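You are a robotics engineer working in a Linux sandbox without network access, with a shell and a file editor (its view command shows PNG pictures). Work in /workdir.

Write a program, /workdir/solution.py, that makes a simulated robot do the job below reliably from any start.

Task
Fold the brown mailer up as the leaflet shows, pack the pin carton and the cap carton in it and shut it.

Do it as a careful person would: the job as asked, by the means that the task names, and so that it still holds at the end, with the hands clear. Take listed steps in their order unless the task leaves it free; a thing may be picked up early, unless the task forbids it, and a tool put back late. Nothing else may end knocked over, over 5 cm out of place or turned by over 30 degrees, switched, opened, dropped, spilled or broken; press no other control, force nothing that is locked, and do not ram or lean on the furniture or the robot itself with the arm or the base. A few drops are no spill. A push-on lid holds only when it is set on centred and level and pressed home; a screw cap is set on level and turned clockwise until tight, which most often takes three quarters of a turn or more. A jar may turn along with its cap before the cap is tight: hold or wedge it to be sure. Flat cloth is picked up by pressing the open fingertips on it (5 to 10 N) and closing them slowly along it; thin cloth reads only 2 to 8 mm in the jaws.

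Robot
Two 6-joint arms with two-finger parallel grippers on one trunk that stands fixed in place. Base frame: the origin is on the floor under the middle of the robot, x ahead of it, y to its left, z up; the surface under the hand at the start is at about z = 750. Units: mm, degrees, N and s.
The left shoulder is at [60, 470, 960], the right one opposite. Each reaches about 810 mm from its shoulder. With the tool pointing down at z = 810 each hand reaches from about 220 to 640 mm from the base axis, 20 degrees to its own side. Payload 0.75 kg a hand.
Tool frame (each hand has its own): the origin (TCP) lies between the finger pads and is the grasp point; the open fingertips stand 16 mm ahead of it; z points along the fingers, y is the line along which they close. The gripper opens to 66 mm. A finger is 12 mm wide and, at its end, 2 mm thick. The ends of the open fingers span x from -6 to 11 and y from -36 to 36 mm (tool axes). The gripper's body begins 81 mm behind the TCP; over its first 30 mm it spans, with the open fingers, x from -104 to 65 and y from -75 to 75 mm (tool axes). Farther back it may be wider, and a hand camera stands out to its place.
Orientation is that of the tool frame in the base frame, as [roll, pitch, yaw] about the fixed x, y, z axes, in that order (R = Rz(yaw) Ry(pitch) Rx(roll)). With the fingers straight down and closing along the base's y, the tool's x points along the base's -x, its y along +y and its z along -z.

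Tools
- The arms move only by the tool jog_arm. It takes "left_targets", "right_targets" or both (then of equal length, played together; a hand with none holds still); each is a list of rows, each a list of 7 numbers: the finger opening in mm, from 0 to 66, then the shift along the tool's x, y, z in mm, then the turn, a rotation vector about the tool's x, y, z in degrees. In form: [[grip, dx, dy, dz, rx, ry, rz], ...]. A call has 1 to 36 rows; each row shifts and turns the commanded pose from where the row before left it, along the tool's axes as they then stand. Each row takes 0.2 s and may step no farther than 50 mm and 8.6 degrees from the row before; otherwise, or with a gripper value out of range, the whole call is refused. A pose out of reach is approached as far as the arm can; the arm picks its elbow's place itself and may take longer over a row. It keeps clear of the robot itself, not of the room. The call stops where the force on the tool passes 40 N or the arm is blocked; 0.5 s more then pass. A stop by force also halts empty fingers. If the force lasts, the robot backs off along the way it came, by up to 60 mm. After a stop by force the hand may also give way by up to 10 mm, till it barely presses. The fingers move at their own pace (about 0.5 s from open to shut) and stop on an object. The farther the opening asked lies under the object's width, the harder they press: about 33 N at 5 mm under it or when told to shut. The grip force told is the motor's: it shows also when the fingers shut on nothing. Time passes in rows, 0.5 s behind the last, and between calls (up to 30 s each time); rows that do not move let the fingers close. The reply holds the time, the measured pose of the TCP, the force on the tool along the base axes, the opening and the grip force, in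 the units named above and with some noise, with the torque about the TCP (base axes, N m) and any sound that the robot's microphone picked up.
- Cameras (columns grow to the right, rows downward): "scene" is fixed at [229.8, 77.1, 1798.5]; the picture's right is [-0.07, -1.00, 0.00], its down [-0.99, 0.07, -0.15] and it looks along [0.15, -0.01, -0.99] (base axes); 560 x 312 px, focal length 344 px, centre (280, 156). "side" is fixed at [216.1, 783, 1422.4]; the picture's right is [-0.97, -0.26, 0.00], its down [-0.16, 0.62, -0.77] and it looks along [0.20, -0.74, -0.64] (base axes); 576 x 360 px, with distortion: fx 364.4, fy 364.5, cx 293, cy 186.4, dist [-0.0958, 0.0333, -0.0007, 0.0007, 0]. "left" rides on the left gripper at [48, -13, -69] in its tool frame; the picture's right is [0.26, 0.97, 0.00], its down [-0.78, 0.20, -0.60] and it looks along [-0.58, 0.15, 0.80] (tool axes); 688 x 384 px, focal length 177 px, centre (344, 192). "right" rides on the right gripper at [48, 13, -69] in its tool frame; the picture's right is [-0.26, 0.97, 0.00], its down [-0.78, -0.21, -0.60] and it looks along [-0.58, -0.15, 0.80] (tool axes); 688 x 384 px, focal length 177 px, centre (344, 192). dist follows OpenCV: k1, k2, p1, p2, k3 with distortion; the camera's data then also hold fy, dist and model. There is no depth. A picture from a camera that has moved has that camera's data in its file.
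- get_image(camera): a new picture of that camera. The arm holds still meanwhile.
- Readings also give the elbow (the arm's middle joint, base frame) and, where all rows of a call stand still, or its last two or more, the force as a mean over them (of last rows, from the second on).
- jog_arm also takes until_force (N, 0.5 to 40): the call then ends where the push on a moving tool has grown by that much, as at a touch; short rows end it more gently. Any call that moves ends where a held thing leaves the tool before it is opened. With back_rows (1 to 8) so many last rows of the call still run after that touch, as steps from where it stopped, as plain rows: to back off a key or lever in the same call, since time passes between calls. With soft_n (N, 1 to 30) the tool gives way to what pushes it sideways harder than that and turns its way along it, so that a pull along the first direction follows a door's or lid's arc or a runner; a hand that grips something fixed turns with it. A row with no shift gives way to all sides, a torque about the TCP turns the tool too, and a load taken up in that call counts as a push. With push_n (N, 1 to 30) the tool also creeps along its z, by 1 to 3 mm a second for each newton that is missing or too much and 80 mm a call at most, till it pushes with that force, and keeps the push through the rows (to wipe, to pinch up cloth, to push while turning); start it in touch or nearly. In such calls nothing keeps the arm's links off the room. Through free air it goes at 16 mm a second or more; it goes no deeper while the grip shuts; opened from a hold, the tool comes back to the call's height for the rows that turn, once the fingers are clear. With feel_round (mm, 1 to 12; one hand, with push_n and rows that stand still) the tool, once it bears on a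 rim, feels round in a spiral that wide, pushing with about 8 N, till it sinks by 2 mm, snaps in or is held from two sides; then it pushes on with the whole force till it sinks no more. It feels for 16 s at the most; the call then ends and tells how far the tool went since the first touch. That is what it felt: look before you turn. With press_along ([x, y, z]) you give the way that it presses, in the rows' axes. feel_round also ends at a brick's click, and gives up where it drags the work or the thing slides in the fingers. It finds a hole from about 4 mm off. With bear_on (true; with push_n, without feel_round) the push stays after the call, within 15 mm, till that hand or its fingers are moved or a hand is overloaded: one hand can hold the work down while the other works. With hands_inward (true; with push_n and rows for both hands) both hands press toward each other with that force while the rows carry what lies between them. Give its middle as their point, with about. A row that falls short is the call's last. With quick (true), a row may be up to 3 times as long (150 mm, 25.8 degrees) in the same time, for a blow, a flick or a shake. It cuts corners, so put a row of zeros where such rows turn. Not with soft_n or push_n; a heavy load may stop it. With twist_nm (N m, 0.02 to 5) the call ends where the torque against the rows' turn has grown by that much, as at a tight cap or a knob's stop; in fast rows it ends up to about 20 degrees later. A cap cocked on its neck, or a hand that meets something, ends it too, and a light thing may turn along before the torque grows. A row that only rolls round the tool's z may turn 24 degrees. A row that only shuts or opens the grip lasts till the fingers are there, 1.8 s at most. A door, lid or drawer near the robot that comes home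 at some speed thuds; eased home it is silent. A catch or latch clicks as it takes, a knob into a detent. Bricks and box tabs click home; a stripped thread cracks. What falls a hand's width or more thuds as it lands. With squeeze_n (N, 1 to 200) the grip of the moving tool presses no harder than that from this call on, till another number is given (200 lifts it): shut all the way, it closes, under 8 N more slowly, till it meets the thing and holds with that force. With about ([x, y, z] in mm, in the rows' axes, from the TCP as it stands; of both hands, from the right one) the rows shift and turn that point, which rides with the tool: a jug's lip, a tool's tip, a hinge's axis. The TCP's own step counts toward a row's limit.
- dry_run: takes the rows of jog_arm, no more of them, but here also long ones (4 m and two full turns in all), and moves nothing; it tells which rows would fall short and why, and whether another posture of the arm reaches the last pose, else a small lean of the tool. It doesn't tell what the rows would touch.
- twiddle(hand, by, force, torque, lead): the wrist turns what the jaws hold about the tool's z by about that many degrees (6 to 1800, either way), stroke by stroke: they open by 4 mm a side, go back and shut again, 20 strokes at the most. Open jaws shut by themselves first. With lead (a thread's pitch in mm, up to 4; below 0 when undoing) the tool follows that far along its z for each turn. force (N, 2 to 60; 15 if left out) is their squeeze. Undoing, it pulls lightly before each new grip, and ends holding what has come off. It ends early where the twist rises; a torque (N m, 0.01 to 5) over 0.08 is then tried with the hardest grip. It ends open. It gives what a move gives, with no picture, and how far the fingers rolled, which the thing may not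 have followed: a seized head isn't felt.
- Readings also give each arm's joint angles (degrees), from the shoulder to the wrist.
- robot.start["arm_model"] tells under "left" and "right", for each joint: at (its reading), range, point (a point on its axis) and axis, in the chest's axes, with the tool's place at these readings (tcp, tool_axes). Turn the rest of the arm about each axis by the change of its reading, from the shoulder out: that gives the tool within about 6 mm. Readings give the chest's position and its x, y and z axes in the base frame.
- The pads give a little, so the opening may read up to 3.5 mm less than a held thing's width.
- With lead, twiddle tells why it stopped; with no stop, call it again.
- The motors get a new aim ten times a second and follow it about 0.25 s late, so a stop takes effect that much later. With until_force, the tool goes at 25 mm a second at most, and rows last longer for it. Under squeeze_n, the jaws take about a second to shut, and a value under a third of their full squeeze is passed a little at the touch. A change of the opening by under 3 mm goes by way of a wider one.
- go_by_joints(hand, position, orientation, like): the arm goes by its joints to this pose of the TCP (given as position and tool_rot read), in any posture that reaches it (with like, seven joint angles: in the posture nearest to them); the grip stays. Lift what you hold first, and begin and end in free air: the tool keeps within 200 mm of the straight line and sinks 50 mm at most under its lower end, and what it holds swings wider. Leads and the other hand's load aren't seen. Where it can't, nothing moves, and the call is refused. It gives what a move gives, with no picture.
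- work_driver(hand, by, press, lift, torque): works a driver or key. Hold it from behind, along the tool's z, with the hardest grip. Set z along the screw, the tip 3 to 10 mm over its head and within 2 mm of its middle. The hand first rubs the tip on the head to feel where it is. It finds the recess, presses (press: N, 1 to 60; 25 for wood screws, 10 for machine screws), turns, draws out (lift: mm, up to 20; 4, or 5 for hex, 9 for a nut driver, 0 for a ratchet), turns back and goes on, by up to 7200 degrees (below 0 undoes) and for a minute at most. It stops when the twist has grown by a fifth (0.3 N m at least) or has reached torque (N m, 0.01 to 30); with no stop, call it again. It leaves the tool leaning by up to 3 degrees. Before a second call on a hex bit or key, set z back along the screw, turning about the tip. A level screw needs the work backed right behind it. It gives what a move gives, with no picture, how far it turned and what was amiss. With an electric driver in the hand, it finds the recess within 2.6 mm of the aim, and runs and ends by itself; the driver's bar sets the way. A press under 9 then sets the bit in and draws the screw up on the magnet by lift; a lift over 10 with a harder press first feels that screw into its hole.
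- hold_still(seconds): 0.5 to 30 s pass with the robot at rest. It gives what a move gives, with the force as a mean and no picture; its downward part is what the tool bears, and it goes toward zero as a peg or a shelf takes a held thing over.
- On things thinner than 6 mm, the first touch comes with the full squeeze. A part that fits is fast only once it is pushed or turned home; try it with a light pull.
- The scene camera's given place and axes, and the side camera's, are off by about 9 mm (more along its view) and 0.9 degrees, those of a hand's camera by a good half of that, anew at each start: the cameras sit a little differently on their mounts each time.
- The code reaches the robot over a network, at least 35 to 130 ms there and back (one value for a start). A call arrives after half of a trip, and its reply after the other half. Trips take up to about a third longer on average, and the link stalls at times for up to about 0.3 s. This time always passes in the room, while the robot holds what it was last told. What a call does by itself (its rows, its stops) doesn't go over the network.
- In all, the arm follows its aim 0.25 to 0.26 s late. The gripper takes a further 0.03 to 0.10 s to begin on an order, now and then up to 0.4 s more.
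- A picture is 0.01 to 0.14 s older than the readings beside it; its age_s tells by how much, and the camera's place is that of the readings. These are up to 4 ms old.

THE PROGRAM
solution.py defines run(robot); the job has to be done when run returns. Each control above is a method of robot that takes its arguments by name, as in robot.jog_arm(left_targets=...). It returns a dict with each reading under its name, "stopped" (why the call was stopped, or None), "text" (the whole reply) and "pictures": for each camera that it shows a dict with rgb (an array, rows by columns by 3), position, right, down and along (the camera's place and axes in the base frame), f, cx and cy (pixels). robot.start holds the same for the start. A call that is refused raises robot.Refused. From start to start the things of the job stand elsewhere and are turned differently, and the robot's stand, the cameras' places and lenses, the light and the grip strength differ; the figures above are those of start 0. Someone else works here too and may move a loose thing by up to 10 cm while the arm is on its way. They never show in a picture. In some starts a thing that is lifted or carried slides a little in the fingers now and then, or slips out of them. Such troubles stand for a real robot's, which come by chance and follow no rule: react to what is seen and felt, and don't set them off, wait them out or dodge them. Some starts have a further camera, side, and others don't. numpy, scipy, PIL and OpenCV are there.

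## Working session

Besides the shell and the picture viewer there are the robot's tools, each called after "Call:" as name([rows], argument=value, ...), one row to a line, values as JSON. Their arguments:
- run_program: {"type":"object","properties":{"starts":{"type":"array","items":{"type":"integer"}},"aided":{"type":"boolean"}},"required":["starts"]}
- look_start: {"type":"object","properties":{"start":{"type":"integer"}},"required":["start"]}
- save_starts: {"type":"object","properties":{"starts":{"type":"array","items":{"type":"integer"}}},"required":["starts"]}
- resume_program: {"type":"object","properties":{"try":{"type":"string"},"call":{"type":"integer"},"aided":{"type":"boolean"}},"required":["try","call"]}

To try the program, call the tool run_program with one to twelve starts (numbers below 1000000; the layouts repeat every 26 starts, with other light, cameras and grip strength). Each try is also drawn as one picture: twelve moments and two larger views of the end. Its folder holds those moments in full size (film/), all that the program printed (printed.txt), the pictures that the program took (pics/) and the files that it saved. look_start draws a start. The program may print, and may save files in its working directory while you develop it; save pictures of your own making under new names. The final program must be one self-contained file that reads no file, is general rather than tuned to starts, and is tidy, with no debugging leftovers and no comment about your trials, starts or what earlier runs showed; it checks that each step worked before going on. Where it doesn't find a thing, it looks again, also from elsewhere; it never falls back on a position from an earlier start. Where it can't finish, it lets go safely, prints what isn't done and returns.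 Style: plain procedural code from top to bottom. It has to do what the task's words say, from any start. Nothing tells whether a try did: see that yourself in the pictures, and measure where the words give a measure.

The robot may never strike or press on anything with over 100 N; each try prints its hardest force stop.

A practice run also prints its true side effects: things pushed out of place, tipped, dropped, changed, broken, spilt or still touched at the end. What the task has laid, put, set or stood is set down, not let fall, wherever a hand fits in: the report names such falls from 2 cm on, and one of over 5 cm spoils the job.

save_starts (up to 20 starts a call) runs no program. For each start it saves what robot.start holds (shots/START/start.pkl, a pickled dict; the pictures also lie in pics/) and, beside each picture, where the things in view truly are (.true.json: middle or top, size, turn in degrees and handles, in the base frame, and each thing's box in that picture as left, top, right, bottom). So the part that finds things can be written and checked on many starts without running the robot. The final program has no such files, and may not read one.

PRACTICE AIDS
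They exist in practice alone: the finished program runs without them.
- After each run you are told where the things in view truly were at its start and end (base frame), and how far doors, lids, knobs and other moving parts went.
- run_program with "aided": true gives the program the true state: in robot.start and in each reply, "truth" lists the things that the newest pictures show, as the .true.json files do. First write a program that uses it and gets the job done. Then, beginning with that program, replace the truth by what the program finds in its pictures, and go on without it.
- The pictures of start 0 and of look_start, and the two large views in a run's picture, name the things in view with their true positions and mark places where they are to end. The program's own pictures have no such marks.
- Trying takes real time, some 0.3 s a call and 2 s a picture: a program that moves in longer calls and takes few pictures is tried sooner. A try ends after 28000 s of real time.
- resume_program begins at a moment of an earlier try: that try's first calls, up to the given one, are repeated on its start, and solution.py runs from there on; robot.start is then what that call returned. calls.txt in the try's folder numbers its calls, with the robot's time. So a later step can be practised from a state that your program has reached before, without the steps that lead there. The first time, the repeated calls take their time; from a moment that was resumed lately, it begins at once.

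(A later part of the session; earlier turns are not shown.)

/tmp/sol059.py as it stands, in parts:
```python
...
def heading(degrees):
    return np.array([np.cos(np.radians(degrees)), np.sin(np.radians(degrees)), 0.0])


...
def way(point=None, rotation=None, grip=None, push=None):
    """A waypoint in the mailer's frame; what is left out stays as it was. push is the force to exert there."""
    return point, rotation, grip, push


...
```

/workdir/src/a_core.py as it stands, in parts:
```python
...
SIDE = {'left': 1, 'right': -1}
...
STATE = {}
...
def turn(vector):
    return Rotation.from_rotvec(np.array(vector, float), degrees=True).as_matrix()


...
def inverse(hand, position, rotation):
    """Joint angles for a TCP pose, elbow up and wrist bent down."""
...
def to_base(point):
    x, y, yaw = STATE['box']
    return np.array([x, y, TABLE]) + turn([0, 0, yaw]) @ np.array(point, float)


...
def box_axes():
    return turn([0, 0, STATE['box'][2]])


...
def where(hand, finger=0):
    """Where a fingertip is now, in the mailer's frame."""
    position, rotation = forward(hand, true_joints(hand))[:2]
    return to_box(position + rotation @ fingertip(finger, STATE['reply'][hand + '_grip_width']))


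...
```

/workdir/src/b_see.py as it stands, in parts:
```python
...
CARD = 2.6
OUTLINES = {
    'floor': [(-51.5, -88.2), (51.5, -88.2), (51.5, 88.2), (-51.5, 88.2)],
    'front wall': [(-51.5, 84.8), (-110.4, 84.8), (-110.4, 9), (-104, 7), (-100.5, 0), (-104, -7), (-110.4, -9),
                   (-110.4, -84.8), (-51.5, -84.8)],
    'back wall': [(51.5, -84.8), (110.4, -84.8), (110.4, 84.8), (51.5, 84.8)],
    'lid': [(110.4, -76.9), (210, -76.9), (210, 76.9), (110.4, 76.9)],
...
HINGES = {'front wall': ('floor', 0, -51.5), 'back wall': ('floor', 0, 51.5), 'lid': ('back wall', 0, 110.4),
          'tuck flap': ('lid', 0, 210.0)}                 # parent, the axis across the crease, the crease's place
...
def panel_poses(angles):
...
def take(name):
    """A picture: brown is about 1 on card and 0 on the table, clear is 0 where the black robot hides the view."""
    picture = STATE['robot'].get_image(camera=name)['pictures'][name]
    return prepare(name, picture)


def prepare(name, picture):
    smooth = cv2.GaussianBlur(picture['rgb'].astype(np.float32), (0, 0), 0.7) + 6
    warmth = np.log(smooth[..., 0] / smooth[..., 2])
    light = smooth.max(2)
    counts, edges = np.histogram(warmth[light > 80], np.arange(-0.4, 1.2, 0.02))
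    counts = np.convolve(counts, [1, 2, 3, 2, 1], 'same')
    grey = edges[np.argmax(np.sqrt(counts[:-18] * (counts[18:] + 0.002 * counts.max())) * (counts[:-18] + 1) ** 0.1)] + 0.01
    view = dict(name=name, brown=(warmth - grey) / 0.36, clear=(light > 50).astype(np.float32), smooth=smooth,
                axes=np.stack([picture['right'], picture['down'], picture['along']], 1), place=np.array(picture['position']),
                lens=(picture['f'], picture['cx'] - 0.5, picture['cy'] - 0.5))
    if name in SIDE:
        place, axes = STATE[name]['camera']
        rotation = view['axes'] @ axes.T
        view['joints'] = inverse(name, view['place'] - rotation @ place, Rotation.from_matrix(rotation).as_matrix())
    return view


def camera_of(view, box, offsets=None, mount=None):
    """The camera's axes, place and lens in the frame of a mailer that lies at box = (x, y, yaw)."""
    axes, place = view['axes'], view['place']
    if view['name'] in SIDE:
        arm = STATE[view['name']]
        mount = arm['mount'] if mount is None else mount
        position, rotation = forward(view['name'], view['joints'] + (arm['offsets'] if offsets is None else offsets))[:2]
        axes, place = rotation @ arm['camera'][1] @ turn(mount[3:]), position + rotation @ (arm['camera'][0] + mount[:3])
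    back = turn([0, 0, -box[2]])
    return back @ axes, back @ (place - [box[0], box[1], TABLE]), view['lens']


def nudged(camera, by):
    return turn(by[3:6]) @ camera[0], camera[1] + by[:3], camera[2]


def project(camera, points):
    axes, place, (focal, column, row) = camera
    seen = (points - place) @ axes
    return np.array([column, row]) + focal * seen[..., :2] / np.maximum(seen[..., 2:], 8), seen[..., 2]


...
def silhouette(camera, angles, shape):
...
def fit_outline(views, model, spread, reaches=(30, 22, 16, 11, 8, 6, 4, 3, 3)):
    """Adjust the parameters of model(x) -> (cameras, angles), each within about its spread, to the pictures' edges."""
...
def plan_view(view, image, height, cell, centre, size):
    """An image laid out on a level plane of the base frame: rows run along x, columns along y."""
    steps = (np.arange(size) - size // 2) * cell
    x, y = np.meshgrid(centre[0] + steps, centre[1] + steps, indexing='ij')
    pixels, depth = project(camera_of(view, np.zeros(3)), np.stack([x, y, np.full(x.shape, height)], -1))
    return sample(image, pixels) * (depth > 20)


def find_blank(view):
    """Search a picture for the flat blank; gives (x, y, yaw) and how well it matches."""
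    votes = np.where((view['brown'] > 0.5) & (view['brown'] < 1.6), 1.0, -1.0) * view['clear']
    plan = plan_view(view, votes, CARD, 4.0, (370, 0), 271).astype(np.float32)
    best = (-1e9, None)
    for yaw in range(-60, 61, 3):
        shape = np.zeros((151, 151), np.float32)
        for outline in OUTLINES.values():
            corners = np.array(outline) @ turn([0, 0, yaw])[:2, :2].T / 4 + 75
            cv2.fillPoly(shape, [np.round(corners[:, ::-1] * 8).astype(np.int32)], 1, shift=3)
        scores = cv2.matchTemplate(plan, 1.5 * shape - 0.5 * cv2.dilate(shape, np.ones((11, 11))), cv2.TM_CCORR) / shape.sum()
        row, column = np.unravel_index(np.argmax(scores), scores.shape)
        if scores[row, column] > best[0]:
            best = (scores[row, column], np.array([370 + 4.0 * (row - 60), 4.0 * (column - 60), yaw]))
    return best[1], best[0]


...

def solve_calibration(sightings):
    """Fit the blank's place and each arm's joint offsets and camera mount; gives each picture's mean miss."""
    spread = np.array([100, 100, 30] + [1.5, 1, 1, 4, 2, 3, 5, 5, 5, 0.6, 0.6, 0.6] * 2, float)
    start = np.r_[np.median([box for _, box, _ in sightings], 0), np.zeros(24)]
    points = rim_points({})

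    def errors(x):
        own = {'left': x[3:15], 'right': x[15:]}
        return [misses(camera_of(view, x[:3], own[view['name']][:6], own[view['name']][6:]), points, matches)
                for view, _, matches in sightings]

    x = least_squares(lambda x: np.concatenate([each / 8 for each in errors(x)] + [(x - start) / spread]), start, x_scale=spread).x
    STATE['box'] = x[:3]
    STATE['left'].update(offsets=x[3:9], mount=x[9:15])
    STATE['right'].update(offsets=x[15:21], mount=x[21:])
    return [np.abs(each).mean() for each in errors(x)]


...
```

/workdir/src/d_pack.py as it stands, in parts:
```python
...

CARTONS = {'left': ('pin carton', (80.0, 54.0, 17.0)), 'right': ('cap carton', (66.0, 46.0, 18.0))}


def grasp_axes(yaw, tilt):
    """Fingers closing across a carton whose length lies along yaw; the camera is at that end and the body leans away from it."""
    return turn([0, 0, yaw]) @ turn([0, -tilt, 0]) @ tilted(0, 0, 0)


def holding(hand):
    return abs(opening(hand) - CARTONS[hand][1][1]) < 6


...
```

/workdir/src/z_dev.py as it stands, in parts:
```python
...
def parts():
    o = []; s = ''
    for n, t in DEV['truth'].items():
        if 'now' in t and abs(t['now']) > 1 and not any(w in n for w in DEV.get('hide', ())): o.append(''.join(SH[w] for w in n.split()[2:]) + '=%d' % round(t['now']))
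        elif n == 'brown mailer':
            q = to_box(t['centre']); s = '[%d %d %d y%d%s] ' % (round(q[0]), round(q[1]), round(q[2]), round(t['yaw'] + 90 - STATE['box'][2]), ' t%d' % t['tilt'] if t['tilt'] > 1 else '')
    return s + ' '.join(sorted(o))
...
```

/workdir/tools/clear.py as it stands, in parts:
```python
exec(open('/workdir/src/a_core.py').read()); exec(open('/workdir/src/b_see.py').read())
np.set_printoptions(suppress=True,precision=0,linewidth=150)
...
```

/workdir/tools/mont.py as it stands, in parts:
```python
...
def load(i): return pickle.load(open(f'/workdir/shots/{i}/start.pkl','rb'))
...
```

View /workdir/view/a.png

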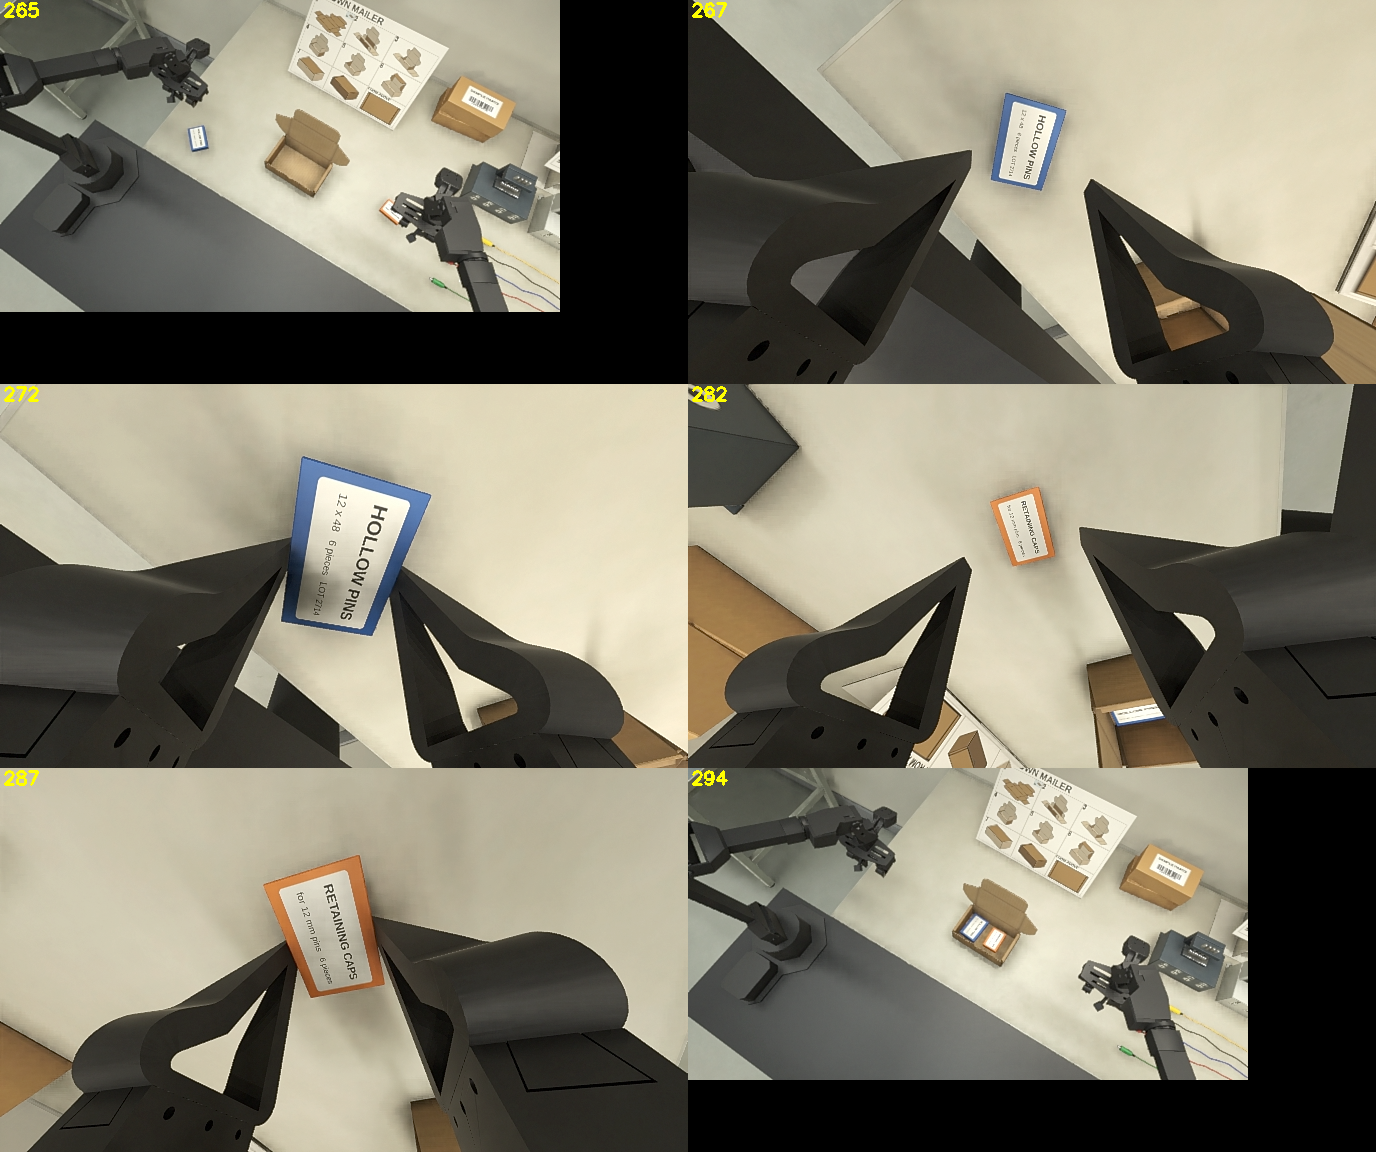

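```bash
cd /workdir; python3 - <<'E'
import re
s=open('src/b_see.py').read()
old=s[s.index('def prepare(name'):s.index('def camera_of')]
new='''def prepare(name, picture):
    rgb, lens = picture['rgb'], (picture['f'], picture['cx'] - 0.5, picture['cy'] - 0.5)
    if 'dist' in picture:
        given, wanted = (np.array([[lens[0], 0, lens[1]], [0, f, lens[2]], [0, 0, 1]]) for f in (picture['fy'], lens[0]))
        rgb = cv2.undistort(rgb, given, np.array(picture['dist']), None, wanted)
    smooth = cv2.GaussianBlur(rgb.astype(np.float32), (0, 0), 0.7) + 6
    warmth = np.log(smooth[..., 0] / smooth[..., 2])
    redness = np.log(smooth[..., 0] / smooth[..., 1])
    light = smooth.max(2)
    counts, edges = np.histogram(warmth[light > 80], np.arange(-0.4, 1.2, 0.02))
    counts = np.convolve(counts, [1, 2, 3, 2, 1], 'same')
    grey = edges[np.argmax(np.sqrt(counts[:-18] * (counts[18:] + 0.002 * counts.max())) * (counts[:-18] + 1) ** 0.1)] + 0.01
    table = (np.abs(warmth - grey) < 0.04) & (light > 80)
    brown = (warmth - grey) / 0.36
    clear = light > np.where(brown > 0.7, 0.22, 0.5) * np.percentile(light[table], 70)
    view = dict(name=name, brown=brown, clear=clear.astype(np.float32), lens=lens,
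                blue=np.clip((grey - warmth) / 0.6, 0, 1) * (light > 50),
                orange=np.clip((redness - np.median(redness[table]) - 0.1) / 0.3, 0, 1) * (light > 0.6 * np.percentile(light[table], 70)),
                axes=np.stack([picture['right'], picture['down'], picture['along']], 1), place=np.array(picture['position']))
    if name in SIDE:
        place, axes = STATE[name]['camera']
        rotation = view['axes'] @ axes.T
        view['joints'] = inverse(name, view['place'] - rotation @ place, Rotation.from_matrix(rotation).as_matrix())
    elif 'scene' in STATE:
        view['axes'], view['place'] = STATE['scene']
    return view


'''
s=s.replace(old,new)
old=s[s.index('def find_blank'):s.index('def solve_calibration')]
new='''def card_votes(view):
    return np.where((view['brown'] > 0.5) & (view['brown'] < 2.2), 1.0, -1.0) * view['clear']


def find_mailer(view, near, span, yaws):
    """Search a picture for the mailer, folded as it is thought to be, within span mm; gives (x, y, yaw) and a score."""
    reach = int(span / 4)
    plan = plan_view(view, card_votes(view), 0, 4.0, near, 171 + 2 * reach).astype(np.float32)
    eye = camera_of(view, [*near[:2], 0])[1]
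    poses = panel_poses(STATE['angles'])
    best = (-1e9, None)
    for yaw in yaws:
        shape = np.zeros((171, 171), np.float32)
        for name, outline in OUTLINES.items():
            corners = (np.c_[outline, np.full(len(outline), CARD / 2)] @ poses[name][0].T + poses[name][1]) @ turn([0, 0, yaw]).T
            shadow = eye[:2] + (corners[:, :2] - eye[:2]) * eye[2] / (eye[2] - corners[:, 2:])
            cv2.fillPoly(shape, [np.round((shadow[:, ::-1] / 4 + 85) * 8).astype(np.int32)], 1, shift=3)
        scores = cv2.matchTemplate(plan, 1.5 * shape - 0.5 * cv2.dilate(shape, np.ones((11, 11))), cv2.TM_CCORR) / shape.sum()
        row, column = np.unravel_index(np.argmax(scores), scores.shape)
        if scores[row, column] > best[0]:
            best = (scores[row, column], np.array([near[0] + 4.0 * (row - reach), near[1] + 4.0 * (column - reach), yaw]))
    return best[1], best[0]


def sight_blank(view):
    """The flat blank's place as one picture gives it, that picture's edge matches and its camera; None if it is not seen well."""
    box, score = find_mailer(view, (370, 0), 260, range(-66, 67, 3))
    camera = camera_of(view, box)
    _, _, share, matches = fit_outline([view], lambda x: ([nudged(camera, x)], {}), [15, 15, 12, 4, 4, 4],
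                                       (40, 30, 22, 16, 11, 8, 6, 4, 3, 3) if view['name'] in SIDE else (6, 4, 3, 2))
    return (box, matches[0]) if score > 0.2 and share > 0.65 and len(matches[0][0]) > 100 else None


def calibrate_scene(view):
    """Correct the fixed camera's pose by the blank, whose place the hands' cameras have given."""
    camera = camera_of(view, STATE['box'])
    by, _, share, _ = fit_outline([view], lambda x: ([nudged(camera, x)], {}), [9, 9, 14, 0.9, 0.9, 0.9], (16, 12, 8, 6, 4, 3, 2, 2))
    axes, place, _ = nudged(camera, by)
    if share > 0.7:
        STATE['scene'] = (box_axes() @ axes, to_base(place))
    return share > 0.7


def overlap(views, box, angles):
    return sum((card_votes(view) * silhouette(camera_of(view, box), angles, view['brown'].shape)).sum() for view in views)


def fit_mailer(views, spreads):
    """Refine the mailer's place and the named fold angles; gives the share of its outline that was found."""
    box, angles, count = STATE['box'], STATE['angles'], len(views)

    def model(x):
        cameras = [nudged(camera_of(view, box + x[:3]), np.r_[x[3 + 3 * k:6 + 3 * k], 0, 0, 0]) for k, view in enumerate(views)]
        return cameras, {**angles, **{name: angles.get(name, 0) + by for name, by in zip(spreads, x[3 + 3 * count:])}}

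    x, doubt, share, _ = fit_outline(views, model, [10, 10, 5] + [0.8] * 3 * count + list(spreads.values()), (9, 7, 5, 4, 3, 2, 2))
    STATE.update(box=box + x[:3], angles=model(x)[1], doubt=doubt)
    return share


'''
s=s.replace(old,new)
open('src/b_see.py','w').write(s)
E
cat > /tmp/t1.py <<'E'
import pickle,glob,time,sys
exec(open('src/a_core.py').read()); exec(open('src/b_see.py').read())
np.set_printoptions(suppress=True,precision=1,linewidth=170)
st=pickle.load(open('shots/5/start.pkl','rb'))
STATE.update(pickle.load(open('runs/017_start5/mark_cal.pkl','rb'))[0]); print(STATE['box'])
STATE['angles']={}
v=prepare('scene',st['pictures']['scene']); print(calibrate_scene(v),STATE['scene'][1]-v['place']); SC=STATE['scene']
def truth(r):
    T={t['name']:t for t in r['truth']}; m=T['brown mailer']
    A={n[13:].replace('lid wing','wing'):t['now'] for n,t in T.items() if 'now' in t and n.startswith('brown mailer ')}
    return np.array([m['centre'][0],m['centre'][1],m['yaw']+90.]),A
ims=[]
for f in sorted(glob.glob('runs/0[2-9]*start5/p*_scene.pkl')):
    r,S=pickle.load(open(f,'rb'))
    if 'truth' not in r: continue
    box,A=truth(r); assert all(k in HINGES for k in A),A
    v=prepare('scene',r['pictures']['scene'])
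    STATE['angles']={k:(a+np.random.randn()*3 if abs(a)>30 else 0) for k,a in A.items()}
    t=time.time(); b,sc=find_mailer(v,box+[40,-50,0],130,range(-45,46,3)); t1=time.time()
    STATE['box']=b
    names={k:5 for k in('back wall','lid','front wall','left outer wall','right outer wall')}
    sh=fit_mailer([v],names)
    print(f[5:8],f.split('/')[-1][:4],b-box,round(sc,2),STATE['box']-box,round(sh,2),STATE['doubt'][:3],[(round(A.get(k,0)),round(STATE['angles'][k]-A.get(k,0))) for k in names],'%.1f %.1f'%(t1-t,time.time()-t1))
    c=project(camera_of(v,box),np.array([0,0,0.]))[0].astype(int)
    im=np.stack([card_votes(v)*100+127]*3,-1).astype(np.uint8)[c[1]-85:c[1]+65,c[0]-90:c[0]+90]
    ims.append(cv2.resize(np.hstack([r['pictures']['scene']['rgb'][c[1]-85:c[1]+65,c[0]-90:c[0]+90,::-1],im]),None,fx=1.3,fy=1.3))
ims=ims[::2][:9]
cv2.imwrite('view/a.png',np.vstack([np.hstack(ims[i:i+3]) for i in range(0,len(ims)-2,3)]))
E
python3 /tmp/t1.py
```

```text
[350.4  12.5  -7.2]
True [ 6.8  1.8 -8.3]
021 p55_ [ 4. -2.  1.] 1.0 [ 2.8 -0.7  0.8] 1.0 [1.2 1.2 0.3] [(0, 0), (0, 0), (0, 0), (0, 0), (0, -2)] 0.1 0.1
021 p61_ [ 4. -2.  1.] 0.95 [ 2.6 -0.9  0.7] 1.0 [1.2 1.2 0.3] [(0, 0), (0, 0), (0, 0), (0, 0), (0, 0)] 0.1 0.1
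024 p59_ [0. 2. 0.] 1.0 [ 3.  -0.9 -0. ] 0.98 [1.2 1.2 0.3] [(51, 2), (0, -1), (0, 1), (0, -1), (0, -1)] 0.1 0.1
032 p53_ [ 0.  2. -1.] 0.92 [ 3.6 -1.2 -0.2] 0.96 [1.3 1.1 0.4] [(81, 2), (1, -1), (0, 1), (0, -1), (0, -2)] 0.1 0.1
032 p56_ [0. 2. 1.] 1.01 [ 3.5 -0.8  0.1] 0.96 [1.3 1.1 0.4] [(78, 2), (1, -2), (0, 1), (0, -1), (0, -1)] 0.1 0.1
032 p71_ [ 0.  2. -1.] 0.92 [ 3.6 -0.6 -0.2] 0.97 [1.5 1.1 0.4] [(78, 2), (1, -2), (0, 1), (0, 0), (0, 0)] 0.1 0.1
033 p54_ [ 0.  2. -1.] 1.02 [ 3.4 -1.   0.2] 0.97 [1.2 1.1 0.3] [(80, 2), (1, -2), (0, 2), (0, 1), (0, -2)] 0.1 0.1
033 p63_ [0. 2. 0.] 0.9 [ 3.3 -0.2  0.5] 0.97 [1.3 1.1 0.3] [(76, 2), (0, -1), (0, 2), (0, 1), (0, -2)] 0.1 0.1
033 p78_ [0. 2. 0.] 0.89 [ 3.  -1.1 -0.3] 0.99 [1.3 1.1 0.3] [(76, 2), (0, -2), (1, 1), (0, 1), (0, 0)] 0.1 0.1
034 p81_ [-4.  2.  2.] 0.83 [1.2 0.3 0.1] 0.77 [1.3 1.2 0.4] [(76, 0), (0, 1), (80, -2), (0, 1), (0, 2)] 0.1 0.1
034 p91_ [0. 2. 1.] 1.0 [ 0.8 -1.5  0.5] 0.78 [1.1 1.2 0.3] [(76, 1), (0, -1), (80, -6), (1, 2), (0, 2)] 0.1 0.1
036 p107 [ 0.  6. -1.] 0.83 [ 1.9 -0.1 -0.5] 0.72 [1.6 1.2 0.4] [(76, 1), (0, -1), (81, 1), (0, 0), (0, 2)] 0.1 0.1
039 p108 [ 0.  2. -1.] 0.87 [ 1.7 -0.2 -0.4] 0.98 [1.2 1.1 0.4] [(74, 2), (0, -2), (75, -2), (0, 0), (0, 3)] 0.1 0.1
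047 p179 [-4.  2.  1.] 0.77 [ 2.5  0.5 -0.6] 0.79 [1.2 1.3 0.4] [(76, 0), (-1, 1), (88, 2), (0, -1), (0, 1)] 0.1 0.1
054 p265 [-28.  -2.  11.] 0.41 [-37.3  -2.1  -0.1] 0.35 [3.8 1.4 0.8] [(0, -2), (0, -1), (0, 0), (90, -2), (90, -1)] 0.1 0.1
056 p265 [ 4. -2. 14.] 0.4 [ 4.6 -6.  15.7] 0.34 [2.3 1.9 0.7] [(0, -1), (0, -1), (0, 0), (90, -2), (90, 3)] 0.1 0.1
056 p279 [ 4. -2. 16.] 0.25 [16.5  0.1  5.7] 0.34 [3.2 1.8 1.2] [(0, 0), (0, 0), (0, 0), (90, -1), (90, -3)] 0.1 0.1
056 p280 [ 4. -2. 16.] 0.25 [ 5.3 -2.6  2.5] 0.4 [3.8 1.3 1.2] [(0, -2), (0, -2), (0, 0), (90, -2), (90, -2)] 0.1 0.1
056 p294 [ -4. -78.  47.] 0.17 [  0.  -84.5  48.6] 0.18 [3.8 4.4 1.2] [(0, -3), (0, -1), (0, 0), (90, 1), (90, 1)] 0.1 0.1
```

View /workdir/view/a.png

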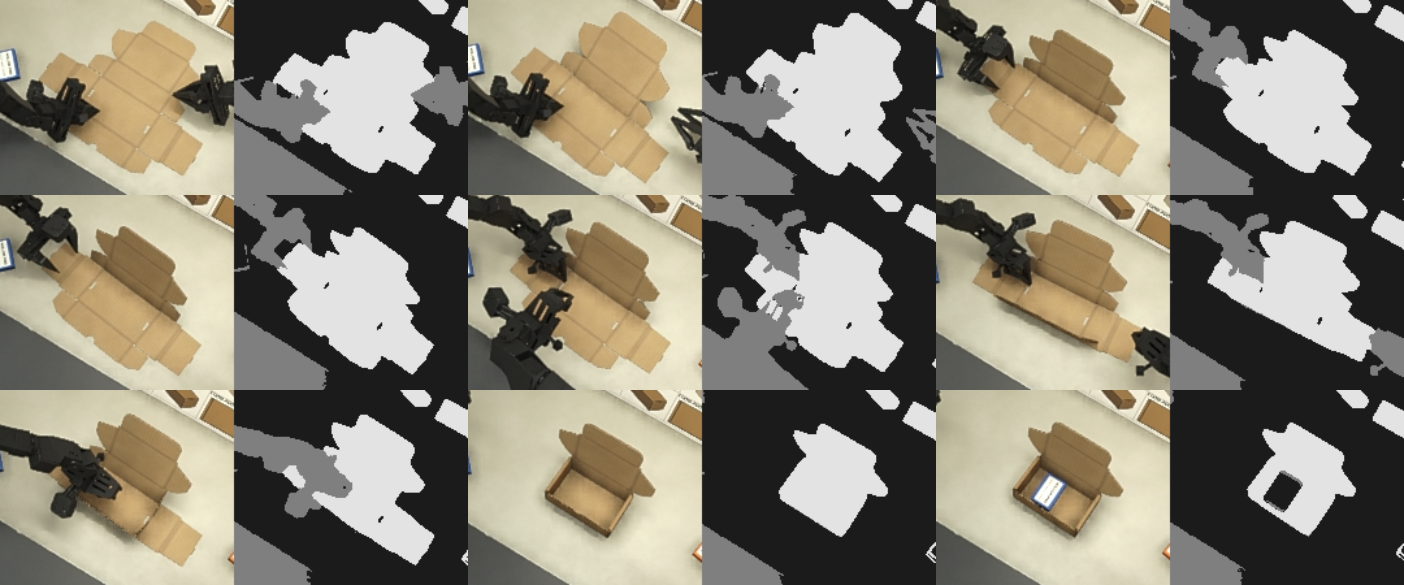

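```bash
cd /workdir; python3 - <<'E'
s=open('src/d_pack.py').read()
s=s.replace('''def grasp_axes''','''def find_carton(view, hand, near, span, cell, yaws, lift=0.0):
    """Search a picture for a carton's top, a coloured frame round a white label; gives (x, y, yaw) and a score."""
    _, colour, (length, width, height) = CARTONS[hand]
    half, reach = int(56 / cell), int(span / cell)
    plan = plan_view(view, view[colour], height + lift, cell, near, 2 * (half + reach) + 1).astype(np.float32)
    x, y = np.mgrid[-half:half + 1, -half:half + 1] * cell
    blur = max(cell, 0.6 * np.linalg.norm(camera_of(view, [*near[:2], 0])[1]) / view['lens'][0])
    best = (-1.0, None)
    for yaw in yaws:
        along, across = (np.abs(x * way[0] + y * way[1]) for way in (heading(yaw), heading(yaw + 90)))
        top, label = (np.clip(0.5 + np.minimum(share * length / 2 - along, share * width / 2 - across) / blur / 2.5, 0, 1)
                      for share in (1.0, 0.78))
        frame = (top - label - (top - label).mean()).astype(np.float32)
        power = cv2.matchTemplate(plan ** 2, np.ones_like(frame), cv2.TM_CCORR)
        scores = cv2.matchTemplate(plan, frame, cv2.TM_CCORR) / np.sqrt((power + 0.003 * frame.size) * (frame ** 2).sum())
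        row, column = np.unravel_index(np.argmax(scores), scores.shape)
        if scores[row, column] > best[0]:
            best = (scores[row, column], np.array([near[0] + cell * (row - reach), near[1] + cell * (column - reach), yaw]))
    return best[1], best[0]


def grasp_axes''')
s=s.replace("CARTONS = {'left': ('pin carton', (80.0, 54.0, 17.0)), 'right': ('cap carton', (66.0, 46.0, 18.0))}","CARTONS = {'left': ('pin carton', 'blue', (80.0, 54.0, 17.0)), 'right': ('cap carton', 'orange', (66.0, 46.0, 18.0))}")
s=s.replace("CARTONS[hand][1][1]","CARTONS[hand][2][1]")
open('src/d_pack.py','w').write(s)
E
cat > /tmp/t2.py <<'E'
import pickle,glob,time,sys,json
for f in ('a_core','b_see','d_pack'): exec(open(f'src/{f}.py').read())
np.set_printoptions(suppress=True,precision=1,linewidth=170)
for s in range(26):
    st=pickle.load(open(f'shots/{s}/start.pkl','rb')); STATE.clear(); STATE['angles']={}
    T={}
    for f in glob.glob(f'shots/{s}/pics/*.true.json'):
        j=json.load(open(f))
        for t in (j['things'] if isinstance(j,dict) and 'things' in j else j): T[t['name']]=t
    m=T['brown mailer']; STATE['box']=np.array([*m['centre'][:2],m['yaw']+90.])
    v=prepare('scene',st['pictures']['scene']); sb=sight_blank(v); ok=calibrate_scene(v); v=prepare('scene',st['pictures']['scene'])
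    o='%2d %s %s '%(s,sb and sb[0]-STATE['box'],ok)
    for h in SIDE:
        t=T[CARTONS[h][0]]; t0=time.time(); p,sc=find_carton(v,h,(420,0),560,3.0,range(0,180,6))
        e=p-[*t['centre'][:2],t['yaw']]; e[2]=(e[2]+90)%180-90
        o+='| %s %.2f '%(e,sc)
    print(o,'%.1f'%(time.time()-t0))
for n,h in (('267','left'),('282','right'),('294','left'),('294','right'),('265','right')):
    r,S=pickle.load(open(glob.glob(f'runs/056*/p{n}_*.pkl')[0],'rb')); STATE.clear(); STATE.update(S)
    nm=list(r['pictures'])[0]; v=prepare(nm,r['pictures'][nm]); t={t['name']:t for t in r['truth']}[CARTONS[h][0]]
    t0=time.time(); p,sc=find_carton(v,h,t['centre'],120,3.0,range(0,180,6)); p2,sc2=find_carton(v,h,p,8,1.0,p[2]+np.arange(-6,7,1.5))
    print(n,h,p-[*t['centre'][:2],t['yaw']%180],sc,p2-[*t['centre'][:2],t['yaw']%180],sc2,time.time()-t0)
E
python3 /tmp/t2.py
```

```text
 0 [-20.  19.  -2.] True | [-4. -1.  1.] 0.68 | [ 4. -3.  4.] 0.39  0.1
 1 [-8. 10.  2.] True | [-4. -2.  3.] 0.47 | [0. 1. 1.] 0.67  0.1
 2 [ 8. 12.  0.] True | [-128. -957.   22.] 0.38 | [-1.  2. -3.] 0.61  0.1
 3 [-17.   3.   1.] True | [ 0. -3. -3.] 0.70 | [408. 427. -55.] 0.36  0.1
 4 [ 3. -2.  2.] True | [-2. -3. -5.] 0.44 | [-2. -2.  2.] 0.50  0.1
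 5 [-25.   3.  -2.] True | [-7. -6.  3.] 0.68 | [ 0.  2. -2.] 0.55  0.1
 6 [-7. -3.  1.] True | [-4. -1.  1.] 0.63 | [-3.  5.  4.] 0.69  0.1
 7 [-11.  -9.   1.] True | [1. 0. 4.] 0.42 | [-1.  1. -2.] 0.67  0.1
 8 [11. -7.  2.] True | [ 0. -1. -2.] 0.68 | [1. 3. 2.] 0.59  0.1
 9 [-9. -4. -1.] True | [-3. -4. -2.] 0.71 | [-2.  3.  1.] 0.52  0.1
10 [17.  5. -1.] True | [-4. -4.  3.] 0.61 | [-3. -1.  1.] 0.46  0.1
11 [  2. -21.   3.] True | [-1. -2.  2.] 0.67 | [-4.  5. -2.] 0.73  0.1
12 [-40.  -1.   1.] True | [-3. -3.  0.] 0.66 | [-3. -1. -1.] 0.64  0.1
13 [  3. -18.   2.] True | [2. 0. 0.] 0.64 | [220.  86.  16.] 0.40  0.1
14 [-3. -3. -1.] True | [-2. -4.  1.] 0.46 | [-3.  3.  0.] 0.50  0.1
15 [1. 7. 0.] True | [ 0. -5.  1.] 0.69 | [-6. -4.  2.] 0.47  0.1
16 [-17.   2.   0.] True | [-1. -2. -2.] 0.40 | [-2.  2.  2.] 0.71  0.1
17 [ 4. -5.  1.] True | [ 1. -4. -5.] 0.60 | [ 506. -239.   46.] 0.40  0.1
18 [-4.  1.  1.] True | [-2.  0.  3.] 0.66 | [-2.  5.  2.] 0.61  0.1
19 [ 6.  2. -2.] True | [-158. -856.   56.] 0.38 | [1. 3. 0.] 0.56  0.1
20 [  5. -13.   1.] True | [-3. -1.  0.] 0.48 | [262. 190.  27.] 0.37  0.1
21 [ 8. 15.  1.] True | [ 0.  2. -2.] 0.26 | [-2.  1.  3.] 0.47  0.1
22 [4. 9. 1.] True | [-4. -1.  0.] 0.59 | [-36.  37.  88.] 0.46  0.1
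23 [  3. -26.  -1.] True | [-1. -3. -3.] 0.68 | [-1.  3. -2.] 0.63  0.1
24 [-20. -13.  -1.] True | [-1.  0.  2.] 0.65 | [-5.  1.  5.] 0.54  0.1
25 [ -9. -10.  -1.] True | [-2. -2. -2.] 0.63 | [-6.  3.  1.] 0.73  0.1
267 left [3. 0. 3.] 0.69729704 [ 2. -1.  0.] 0.7254471 0.02216053009033203
282 right [ 3. -3.  0.] 0.7582415 [ 4. -2.  0.] 0.8093818 0.0218350887298584
294 left [-27.   3.   0.] 0.6651002 [-26.    2.   -1.5] 0.6689009 0.02142500877380371
294 right [-30.   0.  -5.] 0.3924801 [-31.   1.  -2.] 0.38197297 0.021590232849121094
265 right [-33.   3.   0.] 0.51285267 [-32.    4.   -1.5] 0.5099716 0.021489381790161133
```

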